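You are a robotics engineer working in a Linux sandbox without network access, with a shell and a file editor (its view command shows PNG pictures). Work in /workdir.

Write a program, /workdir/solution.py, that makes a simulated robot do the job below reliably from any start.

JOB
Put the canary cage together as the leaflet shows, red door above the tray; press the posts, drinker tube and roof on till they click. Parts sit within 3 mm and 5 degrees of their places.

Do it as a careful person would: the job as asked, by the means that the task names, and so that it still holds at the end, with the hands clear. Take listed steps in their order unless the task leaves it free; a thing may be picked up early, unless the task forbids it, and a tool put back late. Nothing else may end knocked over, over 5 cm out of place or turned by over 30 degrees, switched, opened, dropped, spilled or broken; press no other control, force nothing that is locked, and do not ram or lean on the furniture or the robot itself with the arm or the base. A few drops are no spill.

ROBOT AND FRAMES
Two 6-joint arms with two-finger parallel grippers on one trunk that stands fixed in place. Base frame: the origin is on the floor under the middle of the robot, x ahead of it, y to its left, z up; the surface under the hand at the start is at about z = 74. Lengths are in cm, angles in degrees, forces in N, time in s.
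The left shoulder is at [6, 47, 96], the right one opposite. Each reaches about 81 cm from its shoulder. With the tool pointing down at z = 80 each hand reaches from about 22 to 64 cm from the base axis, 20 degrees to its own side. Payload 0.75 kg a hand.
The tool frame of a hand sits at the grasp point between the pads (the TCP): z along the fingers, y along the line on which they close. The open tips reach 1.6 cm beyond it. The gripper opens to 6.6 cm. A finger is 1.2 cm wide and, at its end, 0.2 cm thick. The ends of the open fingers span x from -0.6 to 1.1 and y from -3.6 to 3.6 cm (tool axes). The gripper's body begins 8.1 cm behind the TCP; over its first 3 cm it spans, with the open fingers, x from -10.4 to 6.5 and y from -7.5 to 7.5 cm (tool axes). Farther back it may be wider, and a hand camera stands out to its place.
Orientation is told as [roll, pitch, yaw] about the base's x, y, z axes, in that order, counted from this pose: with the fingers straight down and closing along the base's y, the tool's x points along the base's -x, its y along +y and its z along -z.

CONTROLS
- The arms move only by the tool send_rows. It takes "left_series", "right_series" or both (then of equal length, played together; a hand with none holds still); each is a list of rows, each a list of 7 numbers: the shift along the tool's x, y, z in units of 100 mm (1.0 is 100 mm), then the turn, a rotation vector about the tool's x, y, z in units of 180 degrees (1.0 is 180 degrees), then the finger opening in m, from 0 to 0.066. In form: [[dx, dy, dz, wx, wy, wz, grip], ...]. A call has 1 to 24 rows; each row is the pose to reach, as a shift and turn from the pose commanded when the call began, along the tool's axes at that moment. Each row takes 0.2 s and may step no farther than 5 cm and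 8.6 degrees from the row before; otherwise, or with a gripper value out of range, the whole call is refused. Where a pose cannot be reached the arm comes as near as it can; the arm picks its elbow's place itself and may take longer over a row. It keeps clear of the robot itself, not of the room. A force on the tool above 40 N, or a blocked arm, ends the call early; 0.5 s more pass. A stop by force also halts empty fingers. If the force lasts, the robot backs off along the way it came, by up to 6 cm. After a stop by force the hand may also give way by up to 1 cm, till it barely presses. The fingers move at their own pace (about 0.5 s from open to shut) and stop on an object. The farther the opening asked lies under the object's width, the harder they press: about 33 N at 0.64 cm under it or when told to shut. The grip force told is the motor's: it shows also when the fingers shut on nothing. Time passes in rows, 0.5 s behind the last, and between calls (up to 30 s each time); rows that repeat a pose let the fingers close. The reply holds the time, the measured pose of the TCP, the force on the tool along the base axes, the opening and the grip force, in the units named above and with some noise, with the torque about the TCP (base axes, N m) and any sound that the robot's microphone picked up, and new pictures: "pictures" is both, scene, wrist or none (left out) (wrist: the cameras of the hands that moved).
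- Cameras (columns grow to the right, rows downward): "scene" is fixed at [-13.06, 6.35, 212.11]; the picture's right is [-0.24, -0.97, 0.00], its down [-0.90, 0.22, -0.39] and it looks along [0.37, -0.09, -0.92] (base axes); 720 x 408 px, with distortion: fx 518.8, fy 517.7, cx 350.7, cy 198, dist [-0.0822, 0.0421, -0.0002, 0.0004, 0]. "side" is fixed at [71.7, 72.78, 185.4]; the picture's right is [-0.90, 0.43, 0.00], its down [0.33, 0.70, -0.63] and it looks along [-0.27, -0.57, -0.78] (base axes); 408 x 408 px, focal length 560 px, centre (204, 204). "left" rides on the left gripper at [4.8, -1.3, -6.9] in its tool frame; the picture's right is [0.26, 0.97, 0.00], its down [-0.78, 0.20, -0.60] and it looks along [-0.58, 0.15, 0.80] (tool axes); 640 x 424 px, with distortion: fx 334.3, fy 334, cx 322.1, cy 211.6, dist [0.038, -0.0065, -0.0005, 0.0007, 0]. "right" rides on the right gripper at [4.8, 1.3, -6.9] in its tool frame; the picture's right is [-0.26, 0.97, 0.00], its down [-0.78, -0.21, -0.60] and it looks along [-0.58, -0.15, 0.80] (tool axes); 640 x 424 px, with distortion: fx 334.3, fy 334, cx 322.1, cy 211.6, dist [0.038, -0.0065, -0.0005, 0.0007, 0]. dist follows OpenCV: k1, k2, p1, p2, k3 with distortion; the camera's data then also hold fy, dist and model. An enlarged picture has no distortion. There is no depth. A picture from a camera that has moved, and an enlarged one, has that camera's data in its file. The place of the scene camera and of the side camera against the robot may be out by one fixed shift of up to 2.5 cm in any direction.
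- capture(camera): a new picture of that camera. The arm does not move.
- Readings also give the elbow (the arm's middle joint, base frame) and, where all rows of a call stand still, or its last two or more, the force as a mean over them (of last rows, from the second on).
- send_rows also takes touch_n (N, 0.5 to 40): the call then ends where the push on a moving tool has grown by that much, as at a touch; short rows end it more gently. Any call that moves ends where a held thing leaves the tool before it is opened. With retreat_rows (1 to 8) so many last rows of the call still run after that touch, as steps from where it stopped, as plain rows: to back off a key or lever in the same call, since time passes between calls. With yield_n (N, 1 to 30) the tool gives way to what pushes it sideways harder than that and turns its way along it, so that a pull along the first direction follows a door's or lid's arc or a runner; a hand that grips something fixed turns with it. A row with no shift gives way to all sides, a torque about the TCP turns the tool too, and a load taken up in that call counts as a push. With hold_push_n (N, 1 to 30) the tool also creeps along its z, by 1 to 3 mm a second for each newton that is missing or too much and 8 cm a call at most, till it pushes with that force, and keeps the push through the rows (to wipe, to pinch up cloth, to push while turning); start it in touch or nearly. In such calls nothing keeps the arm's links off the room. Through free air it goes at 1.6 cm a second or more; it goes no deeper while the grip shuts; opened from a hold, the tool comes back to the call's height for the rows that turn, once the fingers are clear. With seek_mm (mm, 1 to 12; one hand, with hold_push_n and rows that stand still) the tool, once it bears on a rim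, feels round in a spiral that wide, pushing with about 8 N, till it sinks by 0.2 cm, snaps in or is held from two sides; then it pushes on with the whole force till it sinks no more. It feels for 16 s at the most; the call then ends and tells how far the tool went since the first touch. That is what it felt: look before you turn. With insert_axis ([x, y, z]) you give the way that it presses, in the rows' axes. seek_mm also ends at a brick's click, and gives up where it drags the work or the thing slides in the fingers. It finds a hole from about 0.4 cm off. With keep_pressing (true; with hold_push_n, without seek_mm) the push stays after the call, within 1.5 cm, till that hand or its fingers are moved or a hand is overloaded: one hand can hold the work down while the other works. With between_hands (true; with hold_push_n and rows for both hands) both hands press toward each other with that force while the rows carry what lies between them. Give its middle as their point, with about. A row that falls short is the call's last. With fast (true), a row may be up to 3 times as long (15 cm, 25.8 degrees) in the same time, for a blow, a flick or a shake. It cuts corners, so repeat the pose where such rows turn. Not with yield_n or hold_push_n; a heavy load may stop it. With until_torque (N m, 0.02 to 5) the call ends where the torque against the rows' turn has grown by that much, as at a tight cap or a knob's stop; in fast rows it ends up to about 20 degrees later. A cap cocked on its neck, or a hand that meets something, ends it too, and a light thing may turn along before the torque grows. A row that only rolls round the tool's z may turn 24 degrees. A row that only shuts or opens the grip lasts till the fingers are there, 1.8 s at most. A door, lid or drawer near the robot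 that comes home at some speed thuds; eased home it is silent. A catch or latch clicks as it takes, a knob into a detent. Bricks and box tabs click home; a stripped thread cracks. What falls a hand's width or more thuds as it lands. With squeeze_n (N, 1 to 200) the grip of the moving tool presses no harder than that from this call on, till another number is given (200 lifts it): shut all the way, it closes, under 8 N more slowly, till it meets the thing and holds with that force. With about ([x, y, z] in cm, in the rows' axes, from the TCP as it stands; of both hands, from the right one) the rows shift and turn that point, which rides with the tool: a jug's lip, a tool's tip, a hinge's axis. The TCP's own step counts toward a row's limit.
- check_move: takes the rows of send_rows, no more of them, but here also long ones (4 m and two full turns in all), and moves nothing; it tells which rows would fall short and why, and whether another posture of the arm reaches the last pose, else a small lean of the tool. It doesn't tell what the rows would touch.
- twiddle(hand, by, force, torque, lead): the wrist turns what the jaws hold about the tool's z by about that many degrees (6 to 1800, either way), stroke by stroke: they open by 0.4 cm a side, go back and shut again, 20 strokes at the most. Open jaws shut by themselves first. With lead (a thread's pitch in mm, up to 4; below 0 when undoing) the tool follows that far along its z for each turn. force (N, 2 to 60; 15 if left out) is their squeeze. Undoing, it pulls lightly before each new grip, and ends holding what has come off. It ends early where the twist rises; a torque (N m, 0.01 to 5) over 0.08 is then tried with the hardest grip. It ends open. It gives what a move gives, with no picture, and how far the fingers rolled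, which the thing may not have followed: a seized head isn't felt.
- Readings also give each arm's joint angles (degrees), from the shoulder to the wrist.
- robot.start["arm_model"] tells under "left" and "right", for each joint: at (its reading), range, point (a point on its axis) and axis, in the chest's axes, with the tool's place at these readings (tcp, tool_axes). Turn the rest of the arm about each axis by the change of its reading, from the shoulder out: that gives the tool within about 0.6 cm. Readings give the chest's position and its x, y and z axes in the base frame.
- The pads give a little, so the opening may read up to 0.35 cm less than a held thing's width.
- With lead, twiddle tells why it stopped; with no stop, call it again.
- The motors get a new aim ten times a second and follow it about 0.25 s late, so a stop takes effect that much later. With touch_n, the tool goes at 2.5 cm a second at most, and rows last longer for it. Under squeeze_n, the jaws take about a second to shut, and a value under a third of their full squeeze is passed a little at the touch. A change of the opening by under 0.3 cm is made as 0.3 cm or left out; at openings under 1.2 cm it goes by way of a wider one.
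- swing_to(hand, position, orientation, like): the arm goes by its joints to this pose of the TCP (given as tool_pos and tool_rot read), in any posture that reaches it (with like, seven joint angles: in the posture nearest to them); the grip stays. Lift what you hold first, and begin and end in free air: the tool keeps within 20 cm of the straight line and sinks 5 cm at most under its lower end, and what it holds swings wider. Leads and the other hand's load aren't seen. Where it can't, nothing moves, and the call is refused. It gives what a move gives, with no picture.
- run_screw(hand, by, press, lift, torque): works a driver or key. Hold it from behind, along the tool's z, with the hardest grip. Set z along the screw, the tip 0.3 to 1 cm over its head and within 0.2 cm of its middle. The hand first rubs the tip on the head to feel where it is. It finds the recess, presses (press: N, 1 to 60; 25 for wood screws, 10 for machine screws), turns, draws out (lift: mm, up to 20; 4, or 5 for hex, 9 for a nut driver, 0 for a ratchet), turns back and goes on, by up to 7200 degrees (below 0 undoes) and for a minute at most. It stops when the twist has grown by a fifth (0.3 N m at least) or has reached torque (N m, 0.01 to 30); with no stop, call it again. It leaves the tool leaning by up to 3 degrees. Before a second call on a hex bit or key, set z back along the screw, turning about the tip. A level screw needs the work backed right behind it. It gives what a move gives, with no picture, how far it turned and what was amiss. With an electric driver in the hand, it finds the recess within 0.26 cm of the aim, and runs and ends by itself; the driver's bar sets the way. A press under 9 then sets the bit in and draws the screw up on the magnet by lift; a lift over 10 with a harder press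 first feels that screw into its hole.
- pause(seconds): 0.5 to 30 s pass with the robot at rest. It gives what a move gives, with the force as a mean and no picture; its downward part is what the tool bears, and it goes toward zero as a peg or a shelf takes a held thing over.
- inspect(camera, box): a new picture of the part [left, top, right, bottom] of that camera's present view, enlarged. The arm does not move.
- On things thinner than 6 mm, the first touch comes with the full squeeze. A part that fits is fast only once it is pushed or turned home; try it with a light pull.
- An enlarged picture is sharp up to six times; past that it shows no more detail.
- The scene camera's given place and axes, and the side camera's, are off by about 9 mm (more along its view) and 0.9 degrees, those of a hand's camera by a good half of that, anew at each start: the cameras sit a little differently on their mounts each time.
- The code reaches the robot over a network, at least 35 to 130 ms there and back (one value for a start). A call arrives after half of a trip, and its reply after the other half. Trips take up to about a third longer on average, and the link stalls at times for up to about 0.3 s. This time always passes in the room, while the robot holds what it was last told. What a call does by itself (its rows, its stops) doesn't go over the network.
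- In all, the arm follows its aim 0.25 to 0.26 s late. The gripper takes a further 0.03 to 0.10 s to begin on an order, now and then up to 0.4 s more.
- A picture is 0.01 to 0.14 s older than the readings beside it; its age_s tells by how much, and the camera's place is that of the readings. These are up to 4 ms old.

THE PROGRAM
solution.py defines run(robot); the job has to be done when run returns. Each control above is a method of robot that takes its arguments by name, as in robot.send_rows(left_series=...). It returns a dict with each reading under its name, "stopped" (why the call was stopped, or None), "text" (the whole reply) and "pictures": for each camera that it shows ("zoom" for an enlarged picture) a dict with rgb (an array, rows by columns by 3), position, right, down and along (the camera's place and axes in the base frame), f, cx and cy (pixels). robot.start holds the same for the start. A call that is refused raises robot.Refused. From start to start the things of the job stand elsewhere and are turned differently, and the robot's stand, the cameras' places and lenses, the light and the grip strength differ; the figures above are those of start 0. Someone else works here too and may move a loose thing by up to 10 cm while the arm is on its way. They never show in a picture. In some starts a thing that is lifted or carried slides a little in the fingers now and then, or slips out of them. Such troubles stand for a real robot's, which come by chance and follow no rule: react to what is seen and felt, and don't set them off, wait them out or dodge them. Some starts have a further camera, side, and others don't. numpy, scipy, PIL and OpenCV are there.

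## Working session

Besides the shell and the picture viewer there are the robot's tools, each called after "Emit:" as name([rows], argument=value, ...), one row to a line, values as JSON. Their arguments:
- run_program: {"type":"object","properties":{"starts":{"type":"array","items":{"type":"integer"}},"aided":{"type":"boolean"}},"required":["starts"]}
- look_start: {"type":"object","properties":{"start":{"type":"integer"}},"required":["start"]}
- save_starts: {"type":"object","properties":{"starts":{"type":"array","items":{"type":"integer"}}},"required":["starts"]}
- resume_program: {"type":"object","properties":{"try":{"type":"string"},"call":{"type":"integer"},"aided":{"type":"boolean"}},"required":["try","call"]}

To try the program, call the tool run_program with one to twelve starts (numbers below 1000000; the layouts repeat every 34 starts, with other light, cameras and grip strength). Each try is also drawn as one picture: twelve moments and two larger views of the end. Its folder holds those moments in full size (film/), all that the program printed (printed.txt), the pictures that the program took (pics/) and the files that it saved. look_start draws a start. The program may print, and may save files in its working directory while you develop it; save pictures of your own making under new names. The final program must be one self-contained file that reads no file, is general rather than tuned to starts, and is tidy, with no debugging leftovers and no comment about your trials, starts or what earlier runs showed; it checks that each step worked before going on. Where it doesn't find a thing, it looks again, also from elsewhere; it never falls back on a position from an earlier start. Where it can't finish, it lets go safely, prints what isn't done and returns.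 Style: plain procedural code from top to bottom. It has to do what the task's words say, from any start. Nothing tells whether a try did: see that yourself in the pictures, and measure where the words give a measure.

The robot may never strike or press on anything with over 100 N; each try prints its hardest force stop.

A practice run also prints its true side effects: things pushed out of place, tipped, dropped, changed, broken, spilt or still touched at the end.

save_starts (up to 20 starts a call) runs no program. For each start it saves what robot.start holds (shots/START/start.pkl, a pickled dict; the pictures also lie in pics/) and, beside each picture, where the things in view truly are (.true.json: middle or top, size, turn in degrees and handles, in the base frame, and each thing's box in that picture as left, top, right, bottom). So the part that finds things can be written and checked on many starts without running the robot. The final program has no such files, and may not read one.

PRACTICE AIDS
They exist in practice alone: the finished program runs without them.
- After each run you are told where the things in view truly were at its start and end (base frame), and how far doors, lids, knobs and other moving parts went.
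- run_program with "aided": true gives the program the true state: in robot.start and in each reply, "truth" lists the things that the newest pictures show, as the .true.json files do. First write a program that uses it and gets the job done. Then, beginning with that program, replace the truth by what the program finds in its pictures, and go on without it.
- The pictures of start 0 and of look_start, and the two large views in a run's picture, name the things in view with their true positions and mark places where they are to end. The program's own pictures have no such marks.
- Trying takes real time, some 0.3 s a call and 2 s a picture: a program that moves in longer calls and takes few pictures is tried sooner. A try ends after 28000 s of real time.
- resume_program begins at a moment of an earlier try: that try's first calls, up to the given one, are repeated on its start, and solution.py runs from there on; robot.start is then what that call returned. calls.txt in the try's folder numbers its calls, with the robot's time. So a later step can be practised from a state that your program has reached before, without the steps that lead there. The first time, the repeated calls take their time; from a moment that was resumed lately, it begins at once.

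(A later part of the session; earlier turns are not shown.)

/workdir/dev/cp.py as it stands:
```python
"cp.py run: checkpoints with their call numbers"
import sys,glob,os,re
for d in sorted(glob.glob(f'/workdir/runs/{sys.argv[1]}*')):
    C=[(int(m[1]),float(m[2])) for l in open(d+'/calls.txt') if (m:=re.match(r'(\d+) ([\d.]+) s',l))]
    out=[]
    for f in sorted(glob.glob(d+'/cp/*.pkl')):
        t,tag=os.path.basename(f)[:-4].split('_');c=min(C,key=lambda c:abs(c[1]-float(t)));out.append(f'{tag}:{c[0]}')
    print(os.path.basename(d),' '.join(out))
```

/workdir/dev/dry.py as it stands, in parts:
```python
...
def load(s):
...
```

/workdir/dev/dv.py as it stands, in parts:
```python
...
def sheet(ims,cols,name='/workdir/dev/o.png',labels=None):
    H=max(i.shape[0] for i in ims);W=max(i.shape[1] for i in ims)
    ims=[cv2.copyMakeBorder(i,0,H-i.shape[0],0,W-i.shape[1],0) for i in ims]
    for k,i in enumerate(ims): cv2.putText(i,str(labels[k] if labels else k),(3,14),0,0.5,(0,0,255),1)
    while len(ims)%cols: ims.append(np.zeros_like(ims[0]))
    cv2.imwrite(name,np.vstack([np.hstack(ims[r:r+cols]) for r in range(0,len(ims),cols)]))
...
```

```bash
cd /workdir/dev; grep -h "tray out\|pushed tray\|STEP [345]" ../runs/039_start191/out.txt | head -12; for r in ../runs/03[4-9]_*; do echo -n "$(basename $r): "; grep -h "tray out\|pushed tray" $r/out.txt | awk '{if($2=="pushed") printf "P "; else printf "%s ", substr($4,1,4)}'; echo; done | head -70; grep -h "slipped" ../runs/0[2-3]*/out.txt | grep "trying" | sort | uniq -c; grep -l "slipped" ../runs/0[2-3]*/out.txt
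```

```text
 232.9 tray out 8.359523883284686 ERR [ 0.1  -0.07  0.1 ] tilt 3
 232.9 STEP 3 tray home
 232.9 tray out 8.353530217470652 ERR [ 0.07 -0.07  0.05] tilt 3
 249.8 pushed tray [ 0.48 -0.36  0.38] [-9.2  8.8  4.6]
 252.1 tray out 0.16871162668007367 ERR [ 0.01 -0.07 -0.03] tilt 0
 252.1 STEP 4 cage site
 330.9 tray out 0.2028005498511778 ERR [ 0.04 -0.1  -0.02] tilt 0
 337.9 tray out 0.19741564781792986 ERR [ 0.22 -0.1  -0.02] tilt 0
 337.9 tray out 0.18746969504978184 ERR [ 0.23 -0.09 -0.02] tilt 0
 337.9 tray out 0.18216274789363673 ERR [ 0.27 -0.09 -0.01] tilt 0
 337.9 tray out 0.17880136568279115 ERR [ 0.27 -0.09 -0.01] tilt 0
034_start20: 8.37 8.38 P 0.21 P -0.0 0.06 0.10 
034_start21: 8.29 8.06 P -0.0 0.03 0.01 
034_start23: 8.26 8.24 P 0.60 P -0.0 0.05 0.03 
034_start26: 8.24 8.18 P 0.29 P -0.0 -0.0 -0.0 
034_start28: 8.39 8.40 P 0.02 0.01 -0.0 
034_start29: 8.35 8.25 P 0.42 P -0.0 0.01 0.04 
034_start33: 8.29 8.29 P -0.0 
034_start35: 8.16 8.16 P -0.0 0.01 -0.0 
034_start37: 12.2 7.86 7.84 P -0.0 0.23 P -0.0 -0.0 
034_start48: 7.92 7.93 P 0.22 P -0.1 0.29 P 0.07 0.01 
034_start50: 8.42 8.43 P 0.01 0.02 -0.0 
034_start59: 8.27 8.26 P -0.0 -0.0 -0.0 
035_start136: 8.25 8.23 P 2.66 P -0.1 0.06 
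035_start138: 8.37 8.38 P -0.1 0.02 0.04 
035_start140: 8.06 8.06 P -0.0 0.42 P 0.03 -0.0 
035_start141: 8.36 8.33 P 0.24 P -0.0 -0.0 0.06 
035_start142: 8.23 8.22 P -0.0 -0.0 -0.0 
035_start143: 8.40 8.39 P 0.18 P -0.1 -0.1 -0.1 
035_start144: 8.12 8.16 P -0.0 0.49 0.49 P -0.0 0.01 
035_start145: 8.31 8.29 P 0.03 0.02 -0.0 
035_start146: 12.3 8.36 8.35 P -0.0 0.15 0.14 
035_start147: 8.32 8.33 P -0.0 -0.0 -0.0 
035_start148: 8.15 8.15 P -0.0 -0.0 0.10 
035_start33: 8.30 8.28 P -0.0 -0.0 0.00 
036_start146: 
037_start136: 
038_start149: 
038_start151: 8.33 8.33 P -0.0 0.01 -0.0 
038_start153: 8.37 8.31 P 0.30 P 0.02 -0.0 -0.0 
038_start154: 8.07 8.08 P -0.0 0.04 0.02 
038_start155: 8.39 8.39 P -0.1 0.16 0.34 0.18 0.13 
038_start158: 8.35 8.34 P 2.69 P -0.0 0.28 P -0.0 0.03 
038_start159: 8.32 8.32 P 0.20 P -0.1 0.01 -0.0 
038_start160: 8.29 8.29 P -0.0 -0.0 0.04 
038_start163: 8.23 8.23 P -0.0 -0.0 -0.0 
038_start166: 7.79 7.78 P -0.0 0.01 0.02 
038_start167: 7.56 7.55 P 0.07 0.24 P -0.1 0.00 
038_start168: 8.36 8.37 P 0.41 P -0.0 0.05 0.01 
039_start171: 7.72 7.73 P -0.0 -0.0 -0.0 
039_start173: 8.14 8.23 P 0.00 0.01 0.00 
039_start183: 7.89 7.95 P -0.0 0.44 P -0.0 -0.0 
039_start184: 7.90 7.89 P -0.0 -0.0 0.02 
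039_start186: 8.54 8.47 P -0.0 0.00 0.01 
039_start190: 8.46 8.45 P 0.16 0.14 0.14 
039_start191: 8.35 8.35 P 0.16 0.20 0.19 0.18 0.18 0.17 
039_start195: 8.16 8.15 P -0.0 -0.0 -0.0 
039_start196: 8.28 8.27 P 0.25 P -0.0 -0.0 0.03 
039_start198: 8.39 8.42 P 0.38 P -0.0 -0.0 0.01 
039_start199: 8.10 8.10 P 0.35 P -0.0 -0.0 
039_start203: 8.10 8.10 P 0.31 P -0.0 0.00 0.04 
      2 cage site: the base has slipped out of the fingers; trying again
      5 clip panel: the clip panel has slipped out of the fingers; trying again
      1 feeder: the feeder has slipped out of the fingers; trying again
      1 grille: the grille has slipped out of the fingers; trying again
      2 perch: the perch has slipped out of the fingers; trying again
      1 roof: the roof has slipped out of the fingers; trying again
      1 tray: the base has slipped out of the fingers; trying again
      2 tray: the tray has slipped out of the fingers; trying again
../runs/027_start0/out.txt
../runs/027_start15/out.txt
../runs/027_start18/out.txt
../runs/027_start25/out.txt
../runs/031_start27/out.txt
../runs/032_start1/out.txt
../runs/032_start11/out.txt
../runs/032_start17/out.txt
../runs/032_start19/out.txt
../runs/035_start136/out.txt
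../runs/035_start140/out.txt
../runs/039_start199/out.txt
```

```bash
cd /workdir/dev; cat ovs.py | head -20; python ovs.py 039_start199 "clip panel" 3 0.6 696-735; cat src/b_shapes.py
```

```text
"ovs.py run pattern [cols] [scale]: overlays of the sights whose log line matches"
import sys,re,glob,cv2,numpy as np
ims=[]
for run in sys.argv[1].split(','):
    d=glob.glob(f'/workdir/runs/{run}*')[0];L=[l for l in open(d+'/out.txt') if ' sight ' in l]
    for k,l in enumerate(L):
        t=float(l.split()[0]);lo,hi=(map(float,sys.argv[5].split('-')) if len(sys.argv)>5 else (0,1e9))
        if re.search(sys.argv[2],l) and lo<=t<=hi:
            im=cv2.imread(f'{d}/ov/{k+1:03d}.jpg');im=cv2.copyMakeBorder(im,0,424-im.shape[0],0,0,0);w=im.shape[1];im=np.hstack([im[:,w//2-270:w//2+270]]);cv2.putText(im,' '.join(l.split()[:7]).replace('sight','').replace('camera','').replace('share',''),(3,16),0,.6,(0,0,255),2);ims.append(im)
cols=int(sys.argv[3]) if len(sys.argv)>3 else 3;sc=float(sys.argv[4]) if len(sys.argv)>4 else 1
ims=ims[:12];print(len(ims))
while len(ims)%cols: ims.append(0*ims[0])
o=np.vstack([np.hstack(ims[r:r+cols]) for r in range(0,len(ims),cols)]);cv2.imwrite('/workdir/dev/o.png',cv2.resize(o,None,fx=sc,fy=sc,interpolation=cv2.INTER_AREA))
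3


# ---------------------------------------------------------------- the parts, each upright in its own frame
# The cage's frame is the base's: at the middle of its underside, x along it, the tray slot towards -y.

def base_shape():
    ends = [box((8.42, 11.4), (-7.4, 7.4), (0.3, 2.6), GREEN), box((9, 9.48), (-7.4, 7.4), (2.6, 4.6), GREEN),
            box((10.52, 11.4), (-7.4, 7.4), (2.6, 4.6), GREEN)]
    ends += [box((9.48, 10.52), ys, (2.6, 4.6), GREEN) for ys in ((-7.4, -6.52), (-5.48, 5.48), (6.52, 7.4))]
    return make_shape([box((-11.4, 11.4), (-7.4, 7.4), (0.03, 0.3), GREEN), box((-9, 9), (5.2, 7.4), (0.3, 4.6), GREEN),
                       box((-9, 9), (-7.4, -5.2), (2.1, 4.6), GREEN), *mirrored(ends)])


def grille_shape():
    rim = mirrored([box((8.3, 8.9), (-5.1, 5.1), (0, 0.4), WHITE)]) + mirrored([box((-8.9, 8.9), (4.6, 5.1), (0, 0.4), WHITE)], 1)
    return make_shape([box((-0.6, 0.6), (-5.1, 5.1), (0, 0.4), WHITE), box((-0.28, 0.28), (-1.58, 1.58), (0.4, 2.2), WHITE), *rim],
                      unseen=[box((-8.3, 8.3), (-4.6, 4.6), (0.1, 0.3), WHITE)])


def tray_shape():
    nose = solid([(x, 6.8, z) for x in (-8.3, 8.3) for z in (0, 1.5)] + [(x, 7.4, z) for x in (-8.05, 8.05) for z in (0.15, 1.35)], WHITE)
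    return make_shape([box((-8.3, 8.3), (-5, 6.8), (0, 0.2), WHITE), box((-9, 9), (-5.4, -5), (0, 2), WHITE), nose,
                       box((-1.2, 1.2), (-7.4, -5.4), (0.3, 1.7), WHITE), box((-8.3, 8.3), (-5, -4.8), (0, 1.5), WHITE),
                       *mirrored([box((8, 8.3), (-5, 6.8), (0, 1.5), WHITE)])])


def post_solids():
    """The post's frame lies at the top of its peg."""
    rib = taper([(z, (gap, 0.9), (gap, 0.9)) for z, gap in ((0, 0.25), (13.6, 0.25), (14.1, 0.4))], GREEN)
    return [box((-0.4, 0.4), (-0.4, 0.4), (0, 14.1), GREEN), rod([(14.1, 0.35), (15.05, 0.35), (15.2, 0.2)], GREEN, sides=12),
            *mirrored(mirrored([rib]), 1)]


def post_shape():
    peg = taper([(z, (-half, half), (-half, half)) for z, half in ((0, 0.5), (-1.45, 0.5), (-1.7, 0.33))], GREEN)
    return make_shape([*post_solids(), peg], 0.2)


def panel_frame(half):
    wedge = taper([(0, (0.25 - half, half - 0.25), (-0.06, 0.06)), (0.4, (-half, half), (-0.2, 0.2)), (1, (-half, half), (-0.2, 0.2))], WHITE)
    return [wedge, box((-half, half), (-0.2, 0.2), (12.7, 13.9), WHITE), *mirrored([box((half - 0.8, half), (-0.2, 0.2), (1, 12.7), WHITE)])]


def window(left, right, sill, top):
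    return [box(xs, (-0.2, 0.2), zs, WHITE) for xs, zs in (
        ((left - 0.3, right + 0.3), (sill - 0.8, sill)), ((left - 0.3, right + 0.3), (top, top + 0.3)),
        ((left - 0.3, left), (sill, top)), ((right, right + 0.3), (sill, top)))]


def wires(half, left=0.0, right=0.0, sill=5.0, top=5.0):
    spans = [((-half, left), (1, 12.7)), ((right, half), (1, 12.7)), ((-half, half), (1, sill)), ((-half, half), (top, 12.7))]
    return [box(xs, (-0.08, 0.08), zs, WIRE) for xs, zs in spans]


def cradles():
    cheek = taper([(z, (inner, 0.95), (-0.1, 1.2)) for z, inner in ((6.4, 0.65), (7.5, 0.65), (7.9, 0.87))], GREEN)
    return mirrored(moved([box((-0.95, 0.95), (-0.1, 1.2), (6, 6.4), GREEN), *mirrored([cheek])], shift(4.5)))


def clip_panel_shape():
    clip = [box((-2, 2), (-0.2, 1.7), (4.4, 4.7), YELLOW), box((-2, 2), (-0.2, 0.2), (4.7, 7), YELLOW),
            box((-2, 2), (1.4, 1.7), (4.7, 7), YELLOW), *mirrored([box((1.7, 2), (0.2, 1.4), (4.7, 7), YELLOW)])]
    return make_shape([*panel_frame(9.5), *cradles(), *clip], unseen=wires(8.7))


def door_panel_shape():
    door = [box((-0.7, 0.7), (-0.4, 0), (8.9, 9.9), RED), box((-2.75, 2.75), (-0.25, -0.1), (9.7, 9.85), RED),
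            *mirrored([box((2.6, 2.75), (-0.25, -0.1), (1.2, 9.7), RED)])]
    return make_shape([*panel_frame(9.5), *cradles(), *door, *window(6.18, 8.18, 4.5, 8.2)], unseen=wires(8.7, 6.18, 8.18, 4.5, 8.2))


def end_panel_shape():
    return make_shape([*panel_frame(5.5), *window(-1.9, 1.9, 5, 9.2)], unseen=wires(4.7, -1.9, 1.9, 5, 9.2))


def perch_solid():
    return rod([(-5.65, 0.5), (-5.55, 0.6), (5.55, 0.6), (5.65, 0.5)], WOOD, turn("x", 90))


def cuttlebone_shape():
    rings = [(0, 0.82, 0.26), (0.4, 1.18, 0.36), (1.1, 1.45, 0.45), (2.2, 1.58, 0.5)]
    angles = np.arange(12) * np.pi / 6
    return make_shape([solid([(wide * np.cos(a), thick * np.sin(a), s * (3.5 - z))
                              for z, wide, thick in rings for a in angles for s in (-1, 1)], WHITE)], 0.15)


def foot_shape():
    hook = taper([(z, (-0.7, 0.7), (inner, 2.4)) for z, inner in ((2.4, 2.1), (1.9, 2.1), (1.6, 2.25))], BLUE)
    trough = [box((-0.7, 0.7), (1.6, 3.8), (2.4, 2.65), BLUE), box((-0.7, 0.7), (1.6, 1.84), (2.4, 3.4), BLUE),
              box((-0.7, 0.7), (3.56, 3.8), (2.4, 3.4), BLUE), *mirrored([box((0.46, 0.7), (1.6, 3.8), (2.4, 3.4), BLUE)])]
    return make_shape([rod([(0, 1.5), (3.4, 1.5)], BLUE, sides=24), rod([(3.4, 1.05), (4.05, 1.05), (4.2, 0.9)], BLUE, sides=20),
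                       box((-0.8, 0.8), (1, 1.6), (0, 3.4), BLUE), hook, *trough], 0.12)


def feeder_shape():
    hook = taper([(z, (-1.6, 1.6), (inner, 2)) for z, inner in ((3.7, 1.7), (3.2, 1.7), (2.9, 1.85))], YELLOW)
    return make_shape([box((-2.2, 2.2), (-2, 1.2), (0, 0.3), YELLOW), box((-2.2, 2.2), (-2, -1.75), (0, 4), YELLOW),
                       box((-2.2, 2.2), (0.95, 1.2), (0, 4), YELLOW), *mirrored([box((1.95, 2.2), (-2, 1.2), (0, 4), YELLOW)]),
                       box((-1.6, 1.6), (1.2, 2), (3.7, 4), YELLOW), hook], 0.15)


def roof_shape():
    rim = mirrored([box((9.2, 11.2), (-7.2, 7.2), (0, 0.6), GREEN)]) + mirrored([box((-11.2, 11.2), (5.4, 7.2), (0, 0.6), GREEN)], 1)
    dome = taper([(z, (-9.3, 9.3), (-half, half)) for z, half in ((0.6, 5.6), (2, 4.9), (3.2, 3.3), (3.9, 0.8))], WHITE)
    return make_shape([*rim, box((-3.12, 3.12), (-0.63, 0.63), (5.62, 6.86), GREEN),
                       *mirrored([box((2.42, 2.98), (-0.35, 0.35), (3.9, 5.62), GREEN)])], unseen=[dome])


def perch_rack_solids():
    bar = [box((-3, 3), (3.6, 4.4), (0.6, 1.2), WOOD), box((-1.15, 1.15), (3.6, 4.4), (1.2, 1.8), WOOD),
           *mirrored([box((2.45, 3), (3.6, 4.4), (1.2, 1.8), WOOD)])]
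    holder = [box((-1.4, 1.4), ys, (0.6, 2.8), WOOD) for ys in ((-12.2, -11.7), (-8.3, -7.8))]
    return [box((-3, 3), (-12.5, 7), (0, 0.6), WOOD), *mirrored(bar, 1), *holder,
            *mirrored([box((0.6, 1.4), (-12.2, -7.8), (0.6, 2.8), WOOD)])]


def panel_rack_shape():
    blocks = [box((-13.05, 13.05), ys, (0.6, 2.5), WOOD) for ys in ((0.26, 4.6), (5.1, 7.25))]
    return make_shape([box((-13.05, 13.05), (-7.25, 7.25), (0, 0.6), WOOD), *mirrored(blocks, 1)], 0.4)


def post_rack_shape():
    return make_shape([box((-2.2, 2.2), (-10, 10), (0, 2.3), WOOD)], 0.4)


def tube_shape():
    return make_shape([rod([(0, 1.39), (5.65, 1.39), (6.12, 1.1)], PALE, sides=24)], 0.15)


SHAPES = {"base": base_shape(), "grille": grille_shape(), "tray": tray_shape(), "post": post_shape(),
          "clip panel": clip_panel_shape(), "door panel": door_panel_shape(), "end panel": end_panel_shape(),
          "perch": make_shape([perch_solid()], 0.15), "cuttlebone": cuttlebone_shape(), "foot": foot_shape(),
          "feeder": feeder_shape(), "tube": tube_shape(), "roof": roof_shape(), "post rack": post_rack_shape(),
          "panel rack": panel_rack_shape(), "perch rack": make_shape(perch_rack_solids())}

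RACKED = {
    "post rack": {f"post {k + 1}": shift(0, 5 * k - 7.5, 2.3) for k in range(4)},
    "panel rack": {"end panel 1": shift(-7.2, -4.85, 0.6) @ turn("x", 2), "end panel 2": shift(7.2, -4.85, 0.6) @ turn("x", 2),
                   "door panel": shift(0, 0, 0.6) @ turn("x", -1.8),
                   "clip panel": shift(0, 4.85, 0.6) @ turn("z", 180) @ turn("x", -3)},
    "perch rack": {"perch 1": shift(-1.8, 0, 1.8), "perch 2": shift(1.8, 0, 1.8)}}


def kind_of(name):
    return name.rstrip(" 1234")
```

View /workdir/dev/o.png

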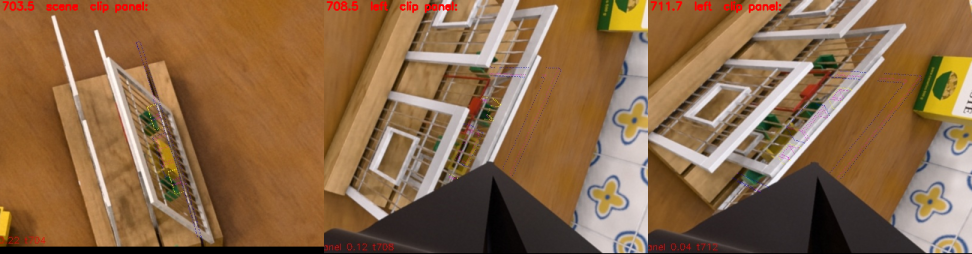

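```bash
cd /workdir/dev; for f in $(grep -l "slipped" ../runs/0[2-3]*/out.txt); do echo "== $f: $(tail -1 $(dirname $f)/printed.txt | cut -c1-40)"; grep -n "slipped\|FORCED\| grip " $f | grep -B1 "slipped" | cut -c1-110 | grep -v "^--" | head -8; done
```

```text
== ../runs/027_start0/out.txt: done 22 cpu 477 rss ['254592']
165: 305.8 grip left tray width 0.18 of 0.30 off [0.11 0.08 0.05 0.08 0.16 0.22]
171:tray: the tray has slipped out of the fingers; trying again
== ../runs/027_start15/out.txt: done 9 cpu 195 rss ['215128']
340: 536.8 grip left clip panel width 0.97 of 0.85 off [-0.05 -0.07 -0.12  0.24 -0.15  0.04]
343:clip panel: the clip panel has slipped out of the fingers; trying again
== ../runs/027_start18/out.txt: done 9 cpu 229 rss ['217652']
122: 216.8 grip left tray width 0.59 of 0.60 off [ 0.05  0.05  0.    0.04 -0.09 -0.11]
125:tray: the tray has slipped out of the fingers; trying again
199: 338.0 grip left base width 2.15 of 2.20 off [ 0.01 -0.07  0.04 -0.16 -0.04 -0.11]
204:cage site: the base has slipped out of the fingers; trying again
== ../runs/027_start25/out.txt: done 9 cpu 201 rss ['274676']
380: 611.6 grip left clip panel width 1.12 of 0.85 off [ 0.1   0.06  0.05  0.07  0.   -0.31]
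383:clip panel: the clip panel has slipped out of the fingers; trying again
== ../runs/031_start27/out.txt: done 9 cpu 379 rss ['345520']
406: 688.4 grip left clip panel width 0.33 of 0.40 off [ 0.11  0.04 -0.04 -0.19  0.15  0.15]
412:clip panel: the clip panel has slipped out of the fingers; trying again
== ../runs/032_start1/out.txt: done 2 cpu 148 rss ['232336']
119: 183.8 grip right base width 2.15 of 2.20 off [ 0.06  0.04 -0.08 -0.2  -0.    0.18]
124:tray: the base has slipped out of the fingers; trying again
== ../runs/032_start11/out.txt: done 15 cpu 345 rss ['310144']
621: 909.2 FORCED DROP perch 1
623:perch: the perch has slipped out of the fingers; trying again
== ../runs/032_start17/out.txt: done 23 cpu 411 rss ['264752']
775:1036.9 FORCED DROP feeder 2
777:feeder: the feeder has slipped out of the fingers; trying again
930:1198.9 FORCED DROP roof
932:roof: the roof has slipped out of the fingers; trying again
== ../runs/032_start19/out.txt: done 23 cpu 372 rss ['275728']
65:  94.1 FORCED DROP grille
67:grille: the grille has slipped out of the fingers; trying again
576: 809.0 FORCED DROP perch 1
578:perch: the perch has slipped out of the fingers; trying again
== ../runs/035_start136/out.txt: done 13 cpu 238 rss ['241144']
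439: 594.8 grip left clip panel width 0.33 of 0.40 off [-0.02  0.09  0.01 -0.23 -0.03 -0.24]
441:clip panel: the clip panel has slipped out of the fingers; trying again
== ../runs/035_start140/out.txt: done 23 cpu 310 rss ['272160']
201: 252.4 grip left base width 2.16 of 2.20 off [ 0.04 -0.   -0.05 -0.03 -0.08 -0.  ]
206:cage site: the base has slipped out of the fingers; trying again
== ../runs/039_start199/out.txt: done 9 cpu 308 rss ['321616']
450: 679.8 grip left clip panel width 0.32 of 0.40 off [-0.1  -0.07 -0.03  0.2   0.01  0.08]
456:clip panel: the clip panel has slipped out of the fingers; trying again
```

```bash
cd /workdir/dev; cat src/c_vision.py; cat src/e_belief.py
```

```text
# ---------------------------------------------------------------- pictures

def ramp(value, low, high):
    return np.clip((value - low) / (high - low), 0, 1)


def told_pose(shot):
    axes = np.array([shot["right"], shot["down"], shot["along"]]).T
    return frame(Rotation.from_matrix(axes).as_matrix(), shot["position"])


def lens_of(shot):
    return {"f": np.array([shot["f"], shot.get("fy", shot["f"])]), "c": np.array([shot["cx"], shot["cy"]]) - 0.5,
            "dist": np.array(shot.get("dist", np.zeros(5)), float), "size": np.array(shot["rgb"].shape[1::-1])}


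def prepare(shot):
    """A picture with its lens, a map for each colour of the parts, and a second one that allows for glare."""
    rgb = cv2.GaussianBlur(shot["rgb"].astype("f4"), (0, 0), 0.7)
    logs = np.log(rgb + 6)
    red, blue, light = logs[..., 0] - logs[..., 1], logs[..., 2] - logs[..., 1], rgb.max(2)
    tints = np.zeros((9,) + light.shape, "f4")
    tints[GREEN] = ramp(red, -0.12, -0.4) * ramp(blue, 0.1, -0.05)
    tints[WHITE] = ramp(blue, -0.45, -0.25) * ramp(np.abs(red), 0.3, 0.18) * ramp(light, 45, 80)
    tints[YELLOW] = np.maximum(ramp(blue + 2.2 * red, -0.15, -0.45) * ramp(red, 0.36, 0.26), ramp(blue + 3.3 * red, -0.1, -0.4))
    tints[YELLOW] *= ramp(red, -0.15, 0)
    tints[BLUE] = ramp(blue - red, 0.25, 0.6) * ramp(blue, 0, 0.15)
    tints[PALE] = np.maximum(ramp(blue - red, 0, 0.2) * ramp(blue, -0.12, 0) * ramp(light, 45, 80), 0.2 * tints[WHITE])
    tints[WOOD] = ramp(red, 0.06, 0.14) * ramp(blue, -0.2, -0.35) * ramp(light, 45, 80)
    tints[BLACK] = ramp(light, 75, 45) * ramp(rgb.max(2) - rgb.min(2), 28, 16)
    tints[RED] = ramp(red, 0.6, 0.85)
    paler = 0.15 * logs[..., 1] - red
    sums = [cv2.GaussianBlur(part[::4, ::4], (0, 0), 10) for part in (tints[WOOD] * paler, tints[WOOD])]
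    tints[PINE] = tints[WOOD] * ramp(paler - cv2.resize(sums[0] / (sums[1] + 1e-6), light.shape[::-1]), 0.02, 0.06)
    faded = list(tints)
    faded[GREEN] = np.maximum(tints[GREEN], 0.6 * ramp(red, -0.03, -0.1) * ramp(blue, 0.03, -0.02) * ramp(light, 130, 180))
    faded[BLUE] = np.maximum(tints[BLUE], 0.6 * tints[PALE])
    faded[PALE] = np.maximum(tints[PALE], 0.55 * tints[WHITE])
    return {"rgb": rgb, "tints": tints, "faded": faded, **lens_of(shot)}


def project(pic, points):
    """Pixels of points that are given in the camera's axes."""
    depth = np.maximum(points[..., 2], 1e-3)
    x, y = np.clip(points[..., 0] / depth, -1.6, 1.6), np.clip(points[..., 1] / depth, -1.6, 1.6)
    k1, k2, p1, p2, _ = pic["dist"]
    r = x * x + y * y
    grow = 1 + k1 * r + k2 * r * r
    bent = x * grow + 2 * p1 * x * y + p2 * (r + 2 * x * x), y * grow + p1 * (r + 2 * y * y) + 2 * p2 * x * y
    return np.stack(bent, -1) * pic["f"] + pic["c"]


def sample(image, pixels):
    pixels = pixels.astype("f4")
    return cv2.remap(image, pixels[..., 0], pixels[..., 1], cv2.INTER_LINEAR, borderMode=cv2.BORDER_REPLICATE)


def first_hit(bodies, rays):
    """Nearest meeting of a camera's rays with bodies, each a shape and its pose in the camera's axes."""
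    reach, colour = np.full(len(rays), np.inf), np.full(len(rays), -1)
    for shape, pose in bodies:
        local = rays @ pose[:3, :3]
        origin = -pose[:3, 3] @ pose[:3, :3]
        with np.errstate(divide="ignore", invalid="ignore"):
            ends = (np.array([shape["corners"].min(0), shape["corners"].max(0)])[:, None] - origin) / local
        near = np.nonzero(np.maximum(ends.min(0).max(1), 0) <= ends.max(0).min(1))[0]
        if len(near):
            r, c = cast(shape, origin, local[near])
            closer = r < reach[near]
            reach[near[closer]], colour[near[closer]] = r[closer], c[closer]
    return reach, colour


def edge_marks(pic, shape, pose, others=(), most=450):
    """The shape's edge points that the camera sees, with the colour expected on either side of each."""
    point = apply(pose, shape["point"])
    facing_a = np.sum(shape["na"] @ pose[:3, :3].T * point, 1) < 0
    facing_b = np.sum(shape["nb"] @ pose[:3, :3].T * point, 1) < 0
    sharp = np.sum(shape["na"] * shape["nb"], 1) < 0.8
    pixel = project(pic, point)
    shown = (facing_a != facing_b) | (sharp & (facing_a | shape["hollow"]))
    shown &= (point[:, 2] > 1) & (pixel > 4).all(1) & (pixel < pic["size"] - 5).all(1)
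    index = np.nonzero(shown)[0]
    run = project(pic, point[index] + 0.01 * shape["along"][index] @ pose[:3, :3].T) - pixel[index]
    length = norm(run, axis=1) * 100 * shape["length"][index] + 1e-9
    spacing = max(2.5, length.sum() / (2 * most))
    take = np.diff(np.floor(np.r_[0, np.cumsum(length)] / spacing)) > 0
    index, run = index[take], run[take]
    normal = np.c_[-run[:, 1], run[:, 0]] / (norm(run, axis=1)[:, None] + 1e-12)
    point, count = point[index], len(index)
    aside = np.c_[normal * 2 / pic["f"], np.zeros(count)] * point[:, 2:]
    rays = np.vstack([point, point - aside, point + aside])
    reach, colour = first_hit([(shape, pose), *others], rays)
    reach, colour = reach.reshape(3, count), colour.reshape(3, count)
    own = shape["colour"][index]
    slack = 1 - 0.03 / point[:, 2]
    clear = (reach[0] > slack) & (reach[1:] > 1 - np.where(colour[1:] == own, 1.3, 0.6) / point[:, 2]).all(0) & (colour[1:] == own).any(0)
    clear &= ~((colour[1:] == BLACK).any(0) & (own != BLACK))
    return {"index": index[clear], "point": shape["point"][index[clear]], "normal": normal[clear],
            "own": own[clear], "same": (colour[1:] == own).T[clear], "spacing": spacing}


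def slopes(pic, pose, marks):
    """Pixels of the marks, and how far each moves across its edge for a small motion of the shape."""
    point = apply(pose, marks["point"])
    x, y, z = point.T
    nx, ny = (marks["normal"] * pic["f"]).T
    push = np.c_[nx / z, ny / z, -(nx * x + ny * y) / z ** 2] @ pose[:3, :3]
    return project(pic, point), np.c_[push, np.cross(marks["point"], push)]


def tints_beside(maps, own, line):
    """Along lines of pixels: how much of its own colour lies just before each place, and just after it."""
    tint = np.zeros(line.shape[:2], "f4")
    for colour in np.unique(own):
        tint[own == colour] = sample(maps[colour], line[own == colour])
    return (tint[:, :-6] + tint[:, 1:-5]) / 2, (tint[:, 6:] + tint[:, 5:-1]) / 2


def edge_finds(pic, marks, pixel, span):
    """Along each mark's normal: where edges lie (pixels from the mark) and how well each suits it."""
    steps = np.arange(-span - 3, span + 4.0)
    line = pixel[:, None] + steps[:, None] * marks["normal"][:, None]
    tangent = (marks["normal"][:, ::-1] * [1, -1])[:, None]
    rgb = sum(sample(pic["rgb"], line + k * tangent) for k in (-1.5, 0, 1.5)) / 3
    change = norm(rgb[:, 2:] - rgb[:, :-2], axis=2)
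    before, here, after = change[:, 1:-3], change[:, 2:-2], change[:, 3:-1]
    contrast = here / (norm(rgb[:, 3:-3], axis=2) + 40)
    suit = contrast ** 2 / (contrast ** 2 + 0.045 ** 2) * ((here >= before) & (here > after))
    sides = zip(marks["same"].T, tints_beside(pic["faded"], marks["own"], line), tints_beside(pic["tints"], marks["own"], line))
    for same, faded, clear in sides:
        suit *= np.where(same[:, None], np.minimum(0.02 + 1.4 * faded, 1), 1 - 0.8 * clear * (marks["own"] != WOOD)[:, None])
    nudge = 0.5 * (before - after) / np.minimum(before - 2 * here + after, -1e-6)
    return steps[3:-3] + np.clip(nudge, -0.5, 0.5), suit


def mark_weights(pic, pose, marks):
    """One over the variance of each mark's place in the picture. Neighbours err alike, so only so many count."""
    scale = pic["f"][0] / apply(pose, marks["point"])[:, 2]
    return min(0.25, 24 / len(scale)) / (0.5 ** 2 + (0.025 * scale) ** 2)


def refine(pic, shape, pose, prior, cov, others, spans=(7, 4, 3)):
    """Fits a shape's pose, in the camera's axes, to the edges in a picture.

    Gives the pose, the information that the picture holds on it, the share of its edges that were found, and their
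    length in the picture."""
    weight = inv(cov)
    for span in spans:
        marks = edge_marks(pic, shape, pose, others)
        if len(marks["own"]) < 12:
            return pose, np.zeros((6, 6)), 0.0, 0.0
        pixel, slope = slopes(pic, pose, marks)
        where, suit = edge_finds(pic, marks, pixel, span)
        trust = mark_weights(pic, pose, marks)
        near = np.sqrt(1 + (0.03 * pic["f"][0] / apply(pose, marks["point"])[:, 2:]) ** 2)
        off, move = untwist(inv(prior) @ pose), np.zeros(6)
        for width in np.geomspace(span / 2, max(0.7, span / 5), 8):
            miss = where - (slope @ move)[:, None]
            vote = suit * np.exp(-0.5 * (miss / np.maximum(width, 0.7 * near)) ** 2)
            vote /= vote.sum(1, keepdims=True) + 0.15
            info = (slope.T * trust * vote.sum(1)) @ slope
            move += np.linalg.solve(info + weight, slope.T @ (trust * (vote * miss).sum(1)) - weight @ (off + move))
        pose = pose @ twist(move)
    return pose, info, (suit * np.exp(-0.5 * (miss / near) ** 2)).max(1).mean(), marks["spacing"] * len(suit)


def blurred_tint(pic, colour, level):
    """A colour's map, blurred over 2 ** (level / 2) pixels."""
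    maps = pic.setdefault("blurred", {})
    if (colour, level) not in maps:
        maps[colour, level] = cv2.GaussianBlur(pic["tints"][PINE if colour == WOOD else colour], (0, 0), 2 ** (level / 2))
    return maps[colour, level]


def scatter_search(pic, shape, pose, cov, others, count=2):
    """Draws poses from a covariance and narrows them down to those whose outline lies on its colour's rim.

    Gives a few such poses, each with a score."""
    marks = edge_marks(pic, shape, pose, others, most=140)
    rim = marks["same"][:, 0] != marks["same"][:, 1]
    if rim.sum() < 8:
        return []
    root = np.linalg.cholesky(cov)
    point, own = marks["point"][rim], marks["own"][rim]
    inward = (marks["normal"][rim] * np.where(marks["same"][rim, :1], -1, 1))[:, None]
    pixel = project(pic, apply(pose, point))
    flow = np.stack([project(pic, apply(pose @ twist(0.01 * step), point)) - pixel for step in root.T], 1) * 100
    reach = np.sqrt(np.mean(np.sum(flow ** 2, (1, 2))))
    draws, size = np.vstack([np.zeros(6), 1.4 * state.random.normal(size=(700, 6))]), 1.0
    while True:
        level = int(np.clip(2 * np.log2(0.22 * size * reach + 1e-9), 0, 7))
        spots, depth, score = pixel[:, None] + draws @ flow, 1.2 * 2 ** (level / 2) * inward, 0
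        for colour in np.unique(own):
            tint, mine = blurred_tint(pic, colour, level), own == colour
            score += (sample(tint, (spots + depth)[mine]) - sample(tint, (spots - depth)[mine])).sum(0) / len(own)
        order = np.argsort(-score * np.exp(-0.008 * np.sum(draws ** 2, 1)))
        best = []
        for k in order[:150]:
            if all(norm((draws[k] - draws[j]) @ flow, axis=1).mean() > max(2.5, 0.15 * size * reach) for j in best):
                best.append(k)
            if len(best) == 8:
                break
        if size * reach < 3:
            return [(score[k], pose @ twist(root @ draws[k])) for k in best[:count]]
        size *= 0.55
        draws = np.vstack([draws[best], np.repeat(draws[best], 45, 0) + size * state.random.normal(size=(45 * len(best), 6))])


# ---------------------------------------------------------------- what is known, and how well
# One Kalman filter holds the arms' joint errors, the cameras' mounts and every thing's pose. A pose is kept against
# the thing's parent: the room (None), the hand that holds it, or the part that it sits on.

FLEX = np.array([0.2, 0.18, 0.2, 0.35, 0.35, 0.35])


def new_slot(cov):
    size = len(state.cov)
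    state.cov = np.pad(state.cov, (0, 6))
    state.cov[size:, size:] = cov
    return slice(size, size + 6)


def add_thing(name, shape, parent, pose, cov):
    things[name] = {"shape": shape, "votes": 0, "slot": things[name]["slot"] if name in things else new_slot(cov)}
    put_thing(name, parent, pose, cov)


def put_thing(name, parent, pose, cov):
    """Starts anew with a thing, at this pose against its parent."""
    things[name].update(parent=parent, pose=pose)
    slot = things[name]["slot"]
    state.cov[slot], state.cov[:, slot] = 0, 0
    state.cov[slot, slot] = cov


def loosen(name, cm, degrees, axes=np.eye(4)):
    slot = things[name]["slot"]
    state.cov[slot, slot] += spread(cm, degrees, axes)


def pose_of(name):
    if name is None:
        return np.eye(4)
    if name in HANDS:
        return tool_at(name, joints_now(name))
    return pose_of(things[name]["parent"]) @ things[name]["pose"]


def family_of(name):
    """A thing, and all that sits on it."""
    return [name] + [kin for other, thing in things.items() if thing["parent"] == name for kin in family_of(other)]


def slope_of(name):
    """How a hand or thing moves (as a twist at the base frame's origin) with the filter's unknowns."""
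    if name is None:
        return np.zeros((6, len(state.cov)))
    if name in HANDS:
        slope = slope_of(None)
        twists = joint_twists(link_poses(name, joints_now(name)))
        slope[:, arms[name]["offset slot"]] = slope[:, arms[name]["flex slot"]] = twists
        return slope
    slope = slope_of(things[name]["parent"])
    slope[:, things[name]["slot"]] = adjoint(pose_of(name))
    return slope


def gain_of(slope, info, cov):
    """The filter's gain for a sight of slope @ unknowns that holds this information."""
    across = cov @ slope.T
    return across @ np.linalg.solve(np.eye(6) + info @ slope @ across, info)


def learn(slope, change, info):
    """Takes in that slope @ unknowns is best changed by change, after a sight with this information."""
    across = state.cov @ slope.T
    step = across @ np.linalg.solve(slope @ across + 1e-10 * np.eye(6), change)
    state.cov -= gain_of(slope, info, state.cov) @ across.T
    state.cov = (state.cov + state.cov.T) / 2
    for arm in arms.values():
        arm["offset"] += step[arm["offset slot"]]
        arm["flex"] += step[arm["flex slot"]]
    for thing in things.values():
        thing["pose"] = thing["pose"] @ twist(step[thing["slot"]])


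def read_tool(reply, hand):
    rot = Rotation.from_euler("xyz", reply[hand + "_tool_rot"], degrees=True).as_matrix()
    return frame(rot, reply[hand + "_tool_pos"]) @ DOWN


def note(reply):
    """Takes in a reply's readings. The passing part of a joint's error is forgotten as the arm moves."""
    for hand, arm in arms.items():
        if hand + "_tool_pos" not in reply:
            continue
        told = np.delete(reply[hand + "_joint angles"], 2) * np.where([1, 0, 0, 1, 0, 1], -1 if hand == "left" else 1, 1)
        read = solve_joints(hand, read_tool(reply, hand))
        if not np.abs(read - told).max() < 3:
            read = told
        keep = np.exp(-(np.abs(read - arm.get("read", read)).max() / 40) ** 1.4)
        slot = arm["flex slot"]
        state.cov[slot] *= keep
        state.cov[:, slot] *= keep
        state.cov[slot, slot] += np.diag(FLEX ** 2) * (1 - keep ** 2)
        arm.update(read=read, flex=arm["flex"] * keep, width=reply[hand + "_gripper_width"],
                   force=np.array(reply[hand + "_ft_force"], float))
    state.heard += " ".join(line for line in reply.get("text", "").split("\n") if line.startswith("heard"))
    return reply


def begin(robot):
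    arms.clear()
    things.clear()
    state.robot, state.cov, state.heard, state.lens = robot, np.zeros((0, 0)), "", {}
    state.random, state.clutter, state.seated = np.random.default_rng(1), np.zeros((0, 3)), {}
    state.faint, state.fallen, state.rack_home = set(), set(), None
    SHAPES["base"] = base_shape()
    for hand in HANDS:
        arms[hand] = {"offset": np.zeros(6), "flex": np.zeros(6), "trim": np.zeros(6), "stick": np.zeros(6),
                      "offset slot": new_slot(np.diag([1.5, 0.8, 0.8, 2.5, 2.5, 2.5]) ** 2),
                      "flex slot": new_slot(np.diag(FLEX ** 2)), "aim": None, "grip": 6.6, "holds": None, "needs": [], "trail": []}
    note(robot.start)
    for camera in ("scene", *HANDS):
        shot = robot.start["pictures"][camera]
        state.lens[camera] = lens_of(shot)
        if camera == "scene":
            add_thing("scene camera", None, None, told_pose(shot), spread(1.2, 1.0))
        else:
            add_thing(camera + " camera", None, camera, inv(pose_of(camera)) @ told_pose(shot), spread(0.7, 0.6))
```

```bash
cd /workdir/dev; python - <<'E'
from dv import *
ims=[]
for r in ('027_start15','027_start25','031_start27','039_start199'):
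    D=pickle.load(open(f'../runs/{r}/fail.pkl','rb'))
    print(r,[(t['name'][:4],t['centre'],t['yaw'],t['tilt'],t['foot_top_z']) for t in D['truth'] if t['name'] in('clip panel','door panel','cage base')])
    im=cv2.imread(sorted(glob.glob(f'../runs/{r}/film/*'))[-2]);print(im.shape);h,w=im.shape[:2]
    ims.append(cv2.resize(im[:h*6//10,w//4:w*7//10],None,fx=2,fy=2))
sheet(ims,2)
E
sed -n 404,414p ../runs/031_start27/out.txt | cut -c1-200; grep -n " 68[89]\.\| 69[0-9]\.\| 70[0-9]\." ../runs/031_start27/calls.txt | head
```

```text
027_start15 [('cage', [33.7, -1.9, 76.3], -90.0, 0, [74.0, 78.6]), ('door', [60.9, 16.4, 81.5], -106.0, 5, [74.5, 88.5]), ('clip', [70.2, 15.3, 75.5], 91.0, 80, [72.8, 78.1])]
(400, 640, 3)
027_start25 [('cage', [34.3, -0.1, 76.3], -89.0, 0, [74.0, 78.6]), ('door', [65.1, 17.7, 81.5], -100.0, 4, [74.5, 88.5]), ('clip', [75.6, 17.0, 75.4], 81.0, 81, [73.3, 77.5])]
(400, 640, 3)
031_start27 [('cage', [33.3, -3.7, 76.3], -91.0, 0, [74.0, 78.6]), ('door', [50.2, 21.4, 81.5], -108.0, 2, [74.6, 88.5]), ('clip', [53.1, 21.3, 81.5], 72.0, 5, [74.4, 88.5])]
(400, 640, 3)
039_start199 [('cage', [33.6, -2.3, 76.3], -90.0, 0, [74.0, 78.6]), ('door', [46.5, 29.1, 81.6], -106.0, 5, [74.6, 88.6]), ('clip', [47.2, 24.5, 82.3], 74.0, 30, [75.8, 88.9])]
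(400, 640, 3)
 685.7    settle left 0.180
 686.5    settle left 0.216
 688.4 grip left clip panel width 0.33 of 0.40 off [ 0.11  0.04 -0.04 -0.19  0.15  0.15]
 689.7   sight left camera clip panel: share 0.64 d2 1.1 [-0.   -0.17 -0.06 -0.71  0.04 -0.2 ]
 689.7 plan clip panel {'cost': np.float64(0.0), 'hand': 'left', 'hold': 0.0, 'route': np.int64(0)}
 689.7 == checkpoint held clip panel cpu 263
 692.6 left stopped: ['chest axes: [[1.0, 0.0, 0.0], [0.0, 1.0, 0.0], [0.0, 0.0, 1.0]]', 'stopped in row 4 (left hand): the held thing left the tool; the commanded pose is now the measured one']
 694.1 == checkpoint trouble cpu 264
clip panel: the clip panel has slipped out of the fingers; trying again
 704.6   sight scene camera roof: share 0.82 d2 0.0 [-0.01 -0.01 -0.03 -0.    0.   -0.  ]
 704.6   sight scene camera feeder 1: share 0.76 d2 0.4 [-0.03  0.1  -0.19  0.15 -0.01  0.04]
333:333 688.4 s send_rows
334:334 689.7 s send_rows
335:335 689.8 s capture
336:336 692.6 s send_rows
337:337 694.1 s pause
338:338 695.0 s swing_to
339:339 698.9 s send_rows
340:340 704.6 s send_rows
341:341 704.6 s inspect
342:342 704.8 s inspect
```

View /workdir/dev/o.png

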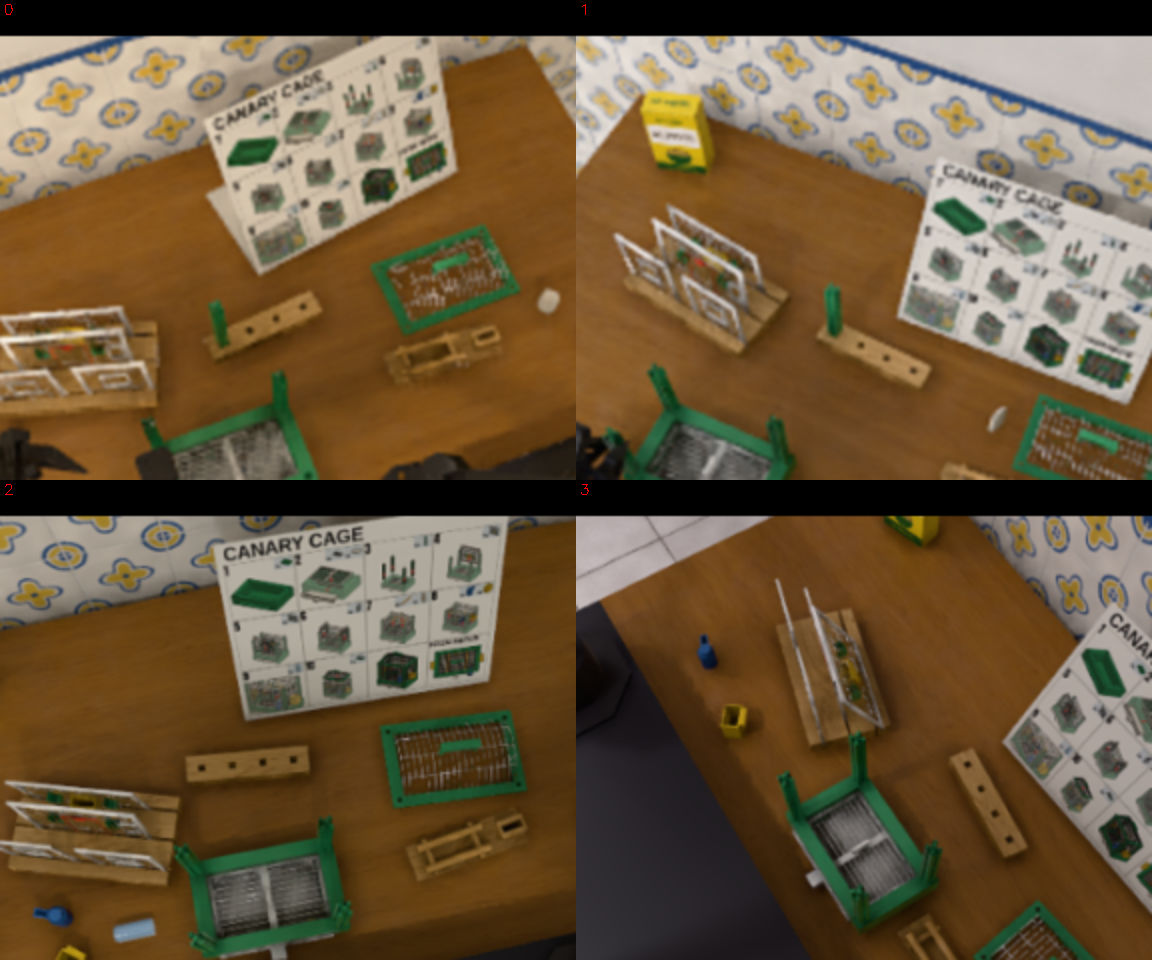

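```bash
cd /workdir/dev; sed -n 30,246p src/a_geom.py | grep -n "^def \|^[A-Z]" | cut -c1-130; sed -n '/^def make_shape/,/^def combine/p' src/a_geom.py; ls ../runs/039_start199/st | awk -F. '$1>690 && $1<775' | tr '\n' ' '; python cp.py 039_start199
```

```text
14:def frame(rot=None, pos=(0, 0, 0)):
22:def shift(x=0.0, y=0.0, z=0.0):
26:def turn(axis, degrees):
34:def twist(vector):
39:def untwist(pose):
43:def apply(pose, points):
47:def skew(v):
51:def adjoint(pose):
59:def gap(a, b):
65:def blend(a, b, part):
69:def spread(cm, degrees, axes=np.eye(4)):
75:def yaw_of(pose):
79:def wrap(degrees, period=360):
83:DOWN = turn("y", 180)
88:GREEN, WHITE, YELLOW, BLUE, PALE, WOOD, BLACK, RED, PINE, WIRE = range(10)
91:def solid(points, colour):
98:def box(xs, ys, zs, colour):
102:def taper(levels, colour):
107:def rod(rings, colour, pose=np.eye(4), sides=16, aspect=1.0):
114:def moved(solids, pose):
118:def mirrored(solids, axis=0):
123:def join(solids):
131:def points_near(shape, pose, points, within):
138:def outside(shape, points):
143:def edge_points(solids, step):
160:def surface_points(solids, step=1.0):
174:def make_shape(solids, step=0.25, unseen=()):
190:def combine(shape, part, pose):
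199:def middle_of(shape):
203:def radius_of(shape):
207:def cast(shape, origin, rays):
def make_shape(solids, step=0.25, unseen=()):
    """Joins solids, and lays points along those of their edges that can show in a picture.

    Unseen solids stand for wires and the like: they are in the way of a hand, but not of a look."""
    shape, rows = join(solids), edge_points(solids, step)
    point, along, na, nb = rows[:, 0:3], rows[:, 3:6], rows[:, 6:9], rows[:, 9:12]
    probes = (np.cross(along, na) - 0.1 * na, np.cross(nb, along) - 0.1 * nb, na + nb)
    alike = shape["colours"][:, None] == rows[:, 12]
    buried = np.sum([((outside(shape, point + 0.01 * probe) < 0) & alike).any(0) for probe in probes], axis=0)
    keep = buried % 2 == 0
    shape.update(point=point[keep], along=along[keep], na=na[keep], nb=nb[keep], colour=rows[keep, 12].astype(int),
                 length=rows[keep, 13], hollow=buried[keep] == 2, cloud=surface_points([*solids, *unseen], 1.5),
                 fine=surface_points([*solids, *unseen], 0.5), whole=join([*solids, *unseen]), unseen=list(unseen))
    return shape


def combine(shape, part, pose):
00696.6.pkl 00703.5.pkl 00708.5.pkl 00711.7.pkl 00715.8.pkl 00727.3.pkl 00731.8.pkl 00737.0.pkl 00741.7.pkl 00747.0.pkl 00749.2.pkl 00751.9.pkl 00756.1.pkl 00760.9.pkl 00763.6.pkl 00769.2.pkl 039_start199 s1:43 heldgrille:53 s2:65 heldcuttlebone:78 heldtray:141 s3:156 s4:174 s5:243 heldpost4:254 s6:272 heldpost3:283 s7:304 heldpost2:321 s8:341 heldpost1:351 s9:365 heldclippanel:375 trouble:380 trouble:427 trouble:474 trouble:522 trouble:569
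```

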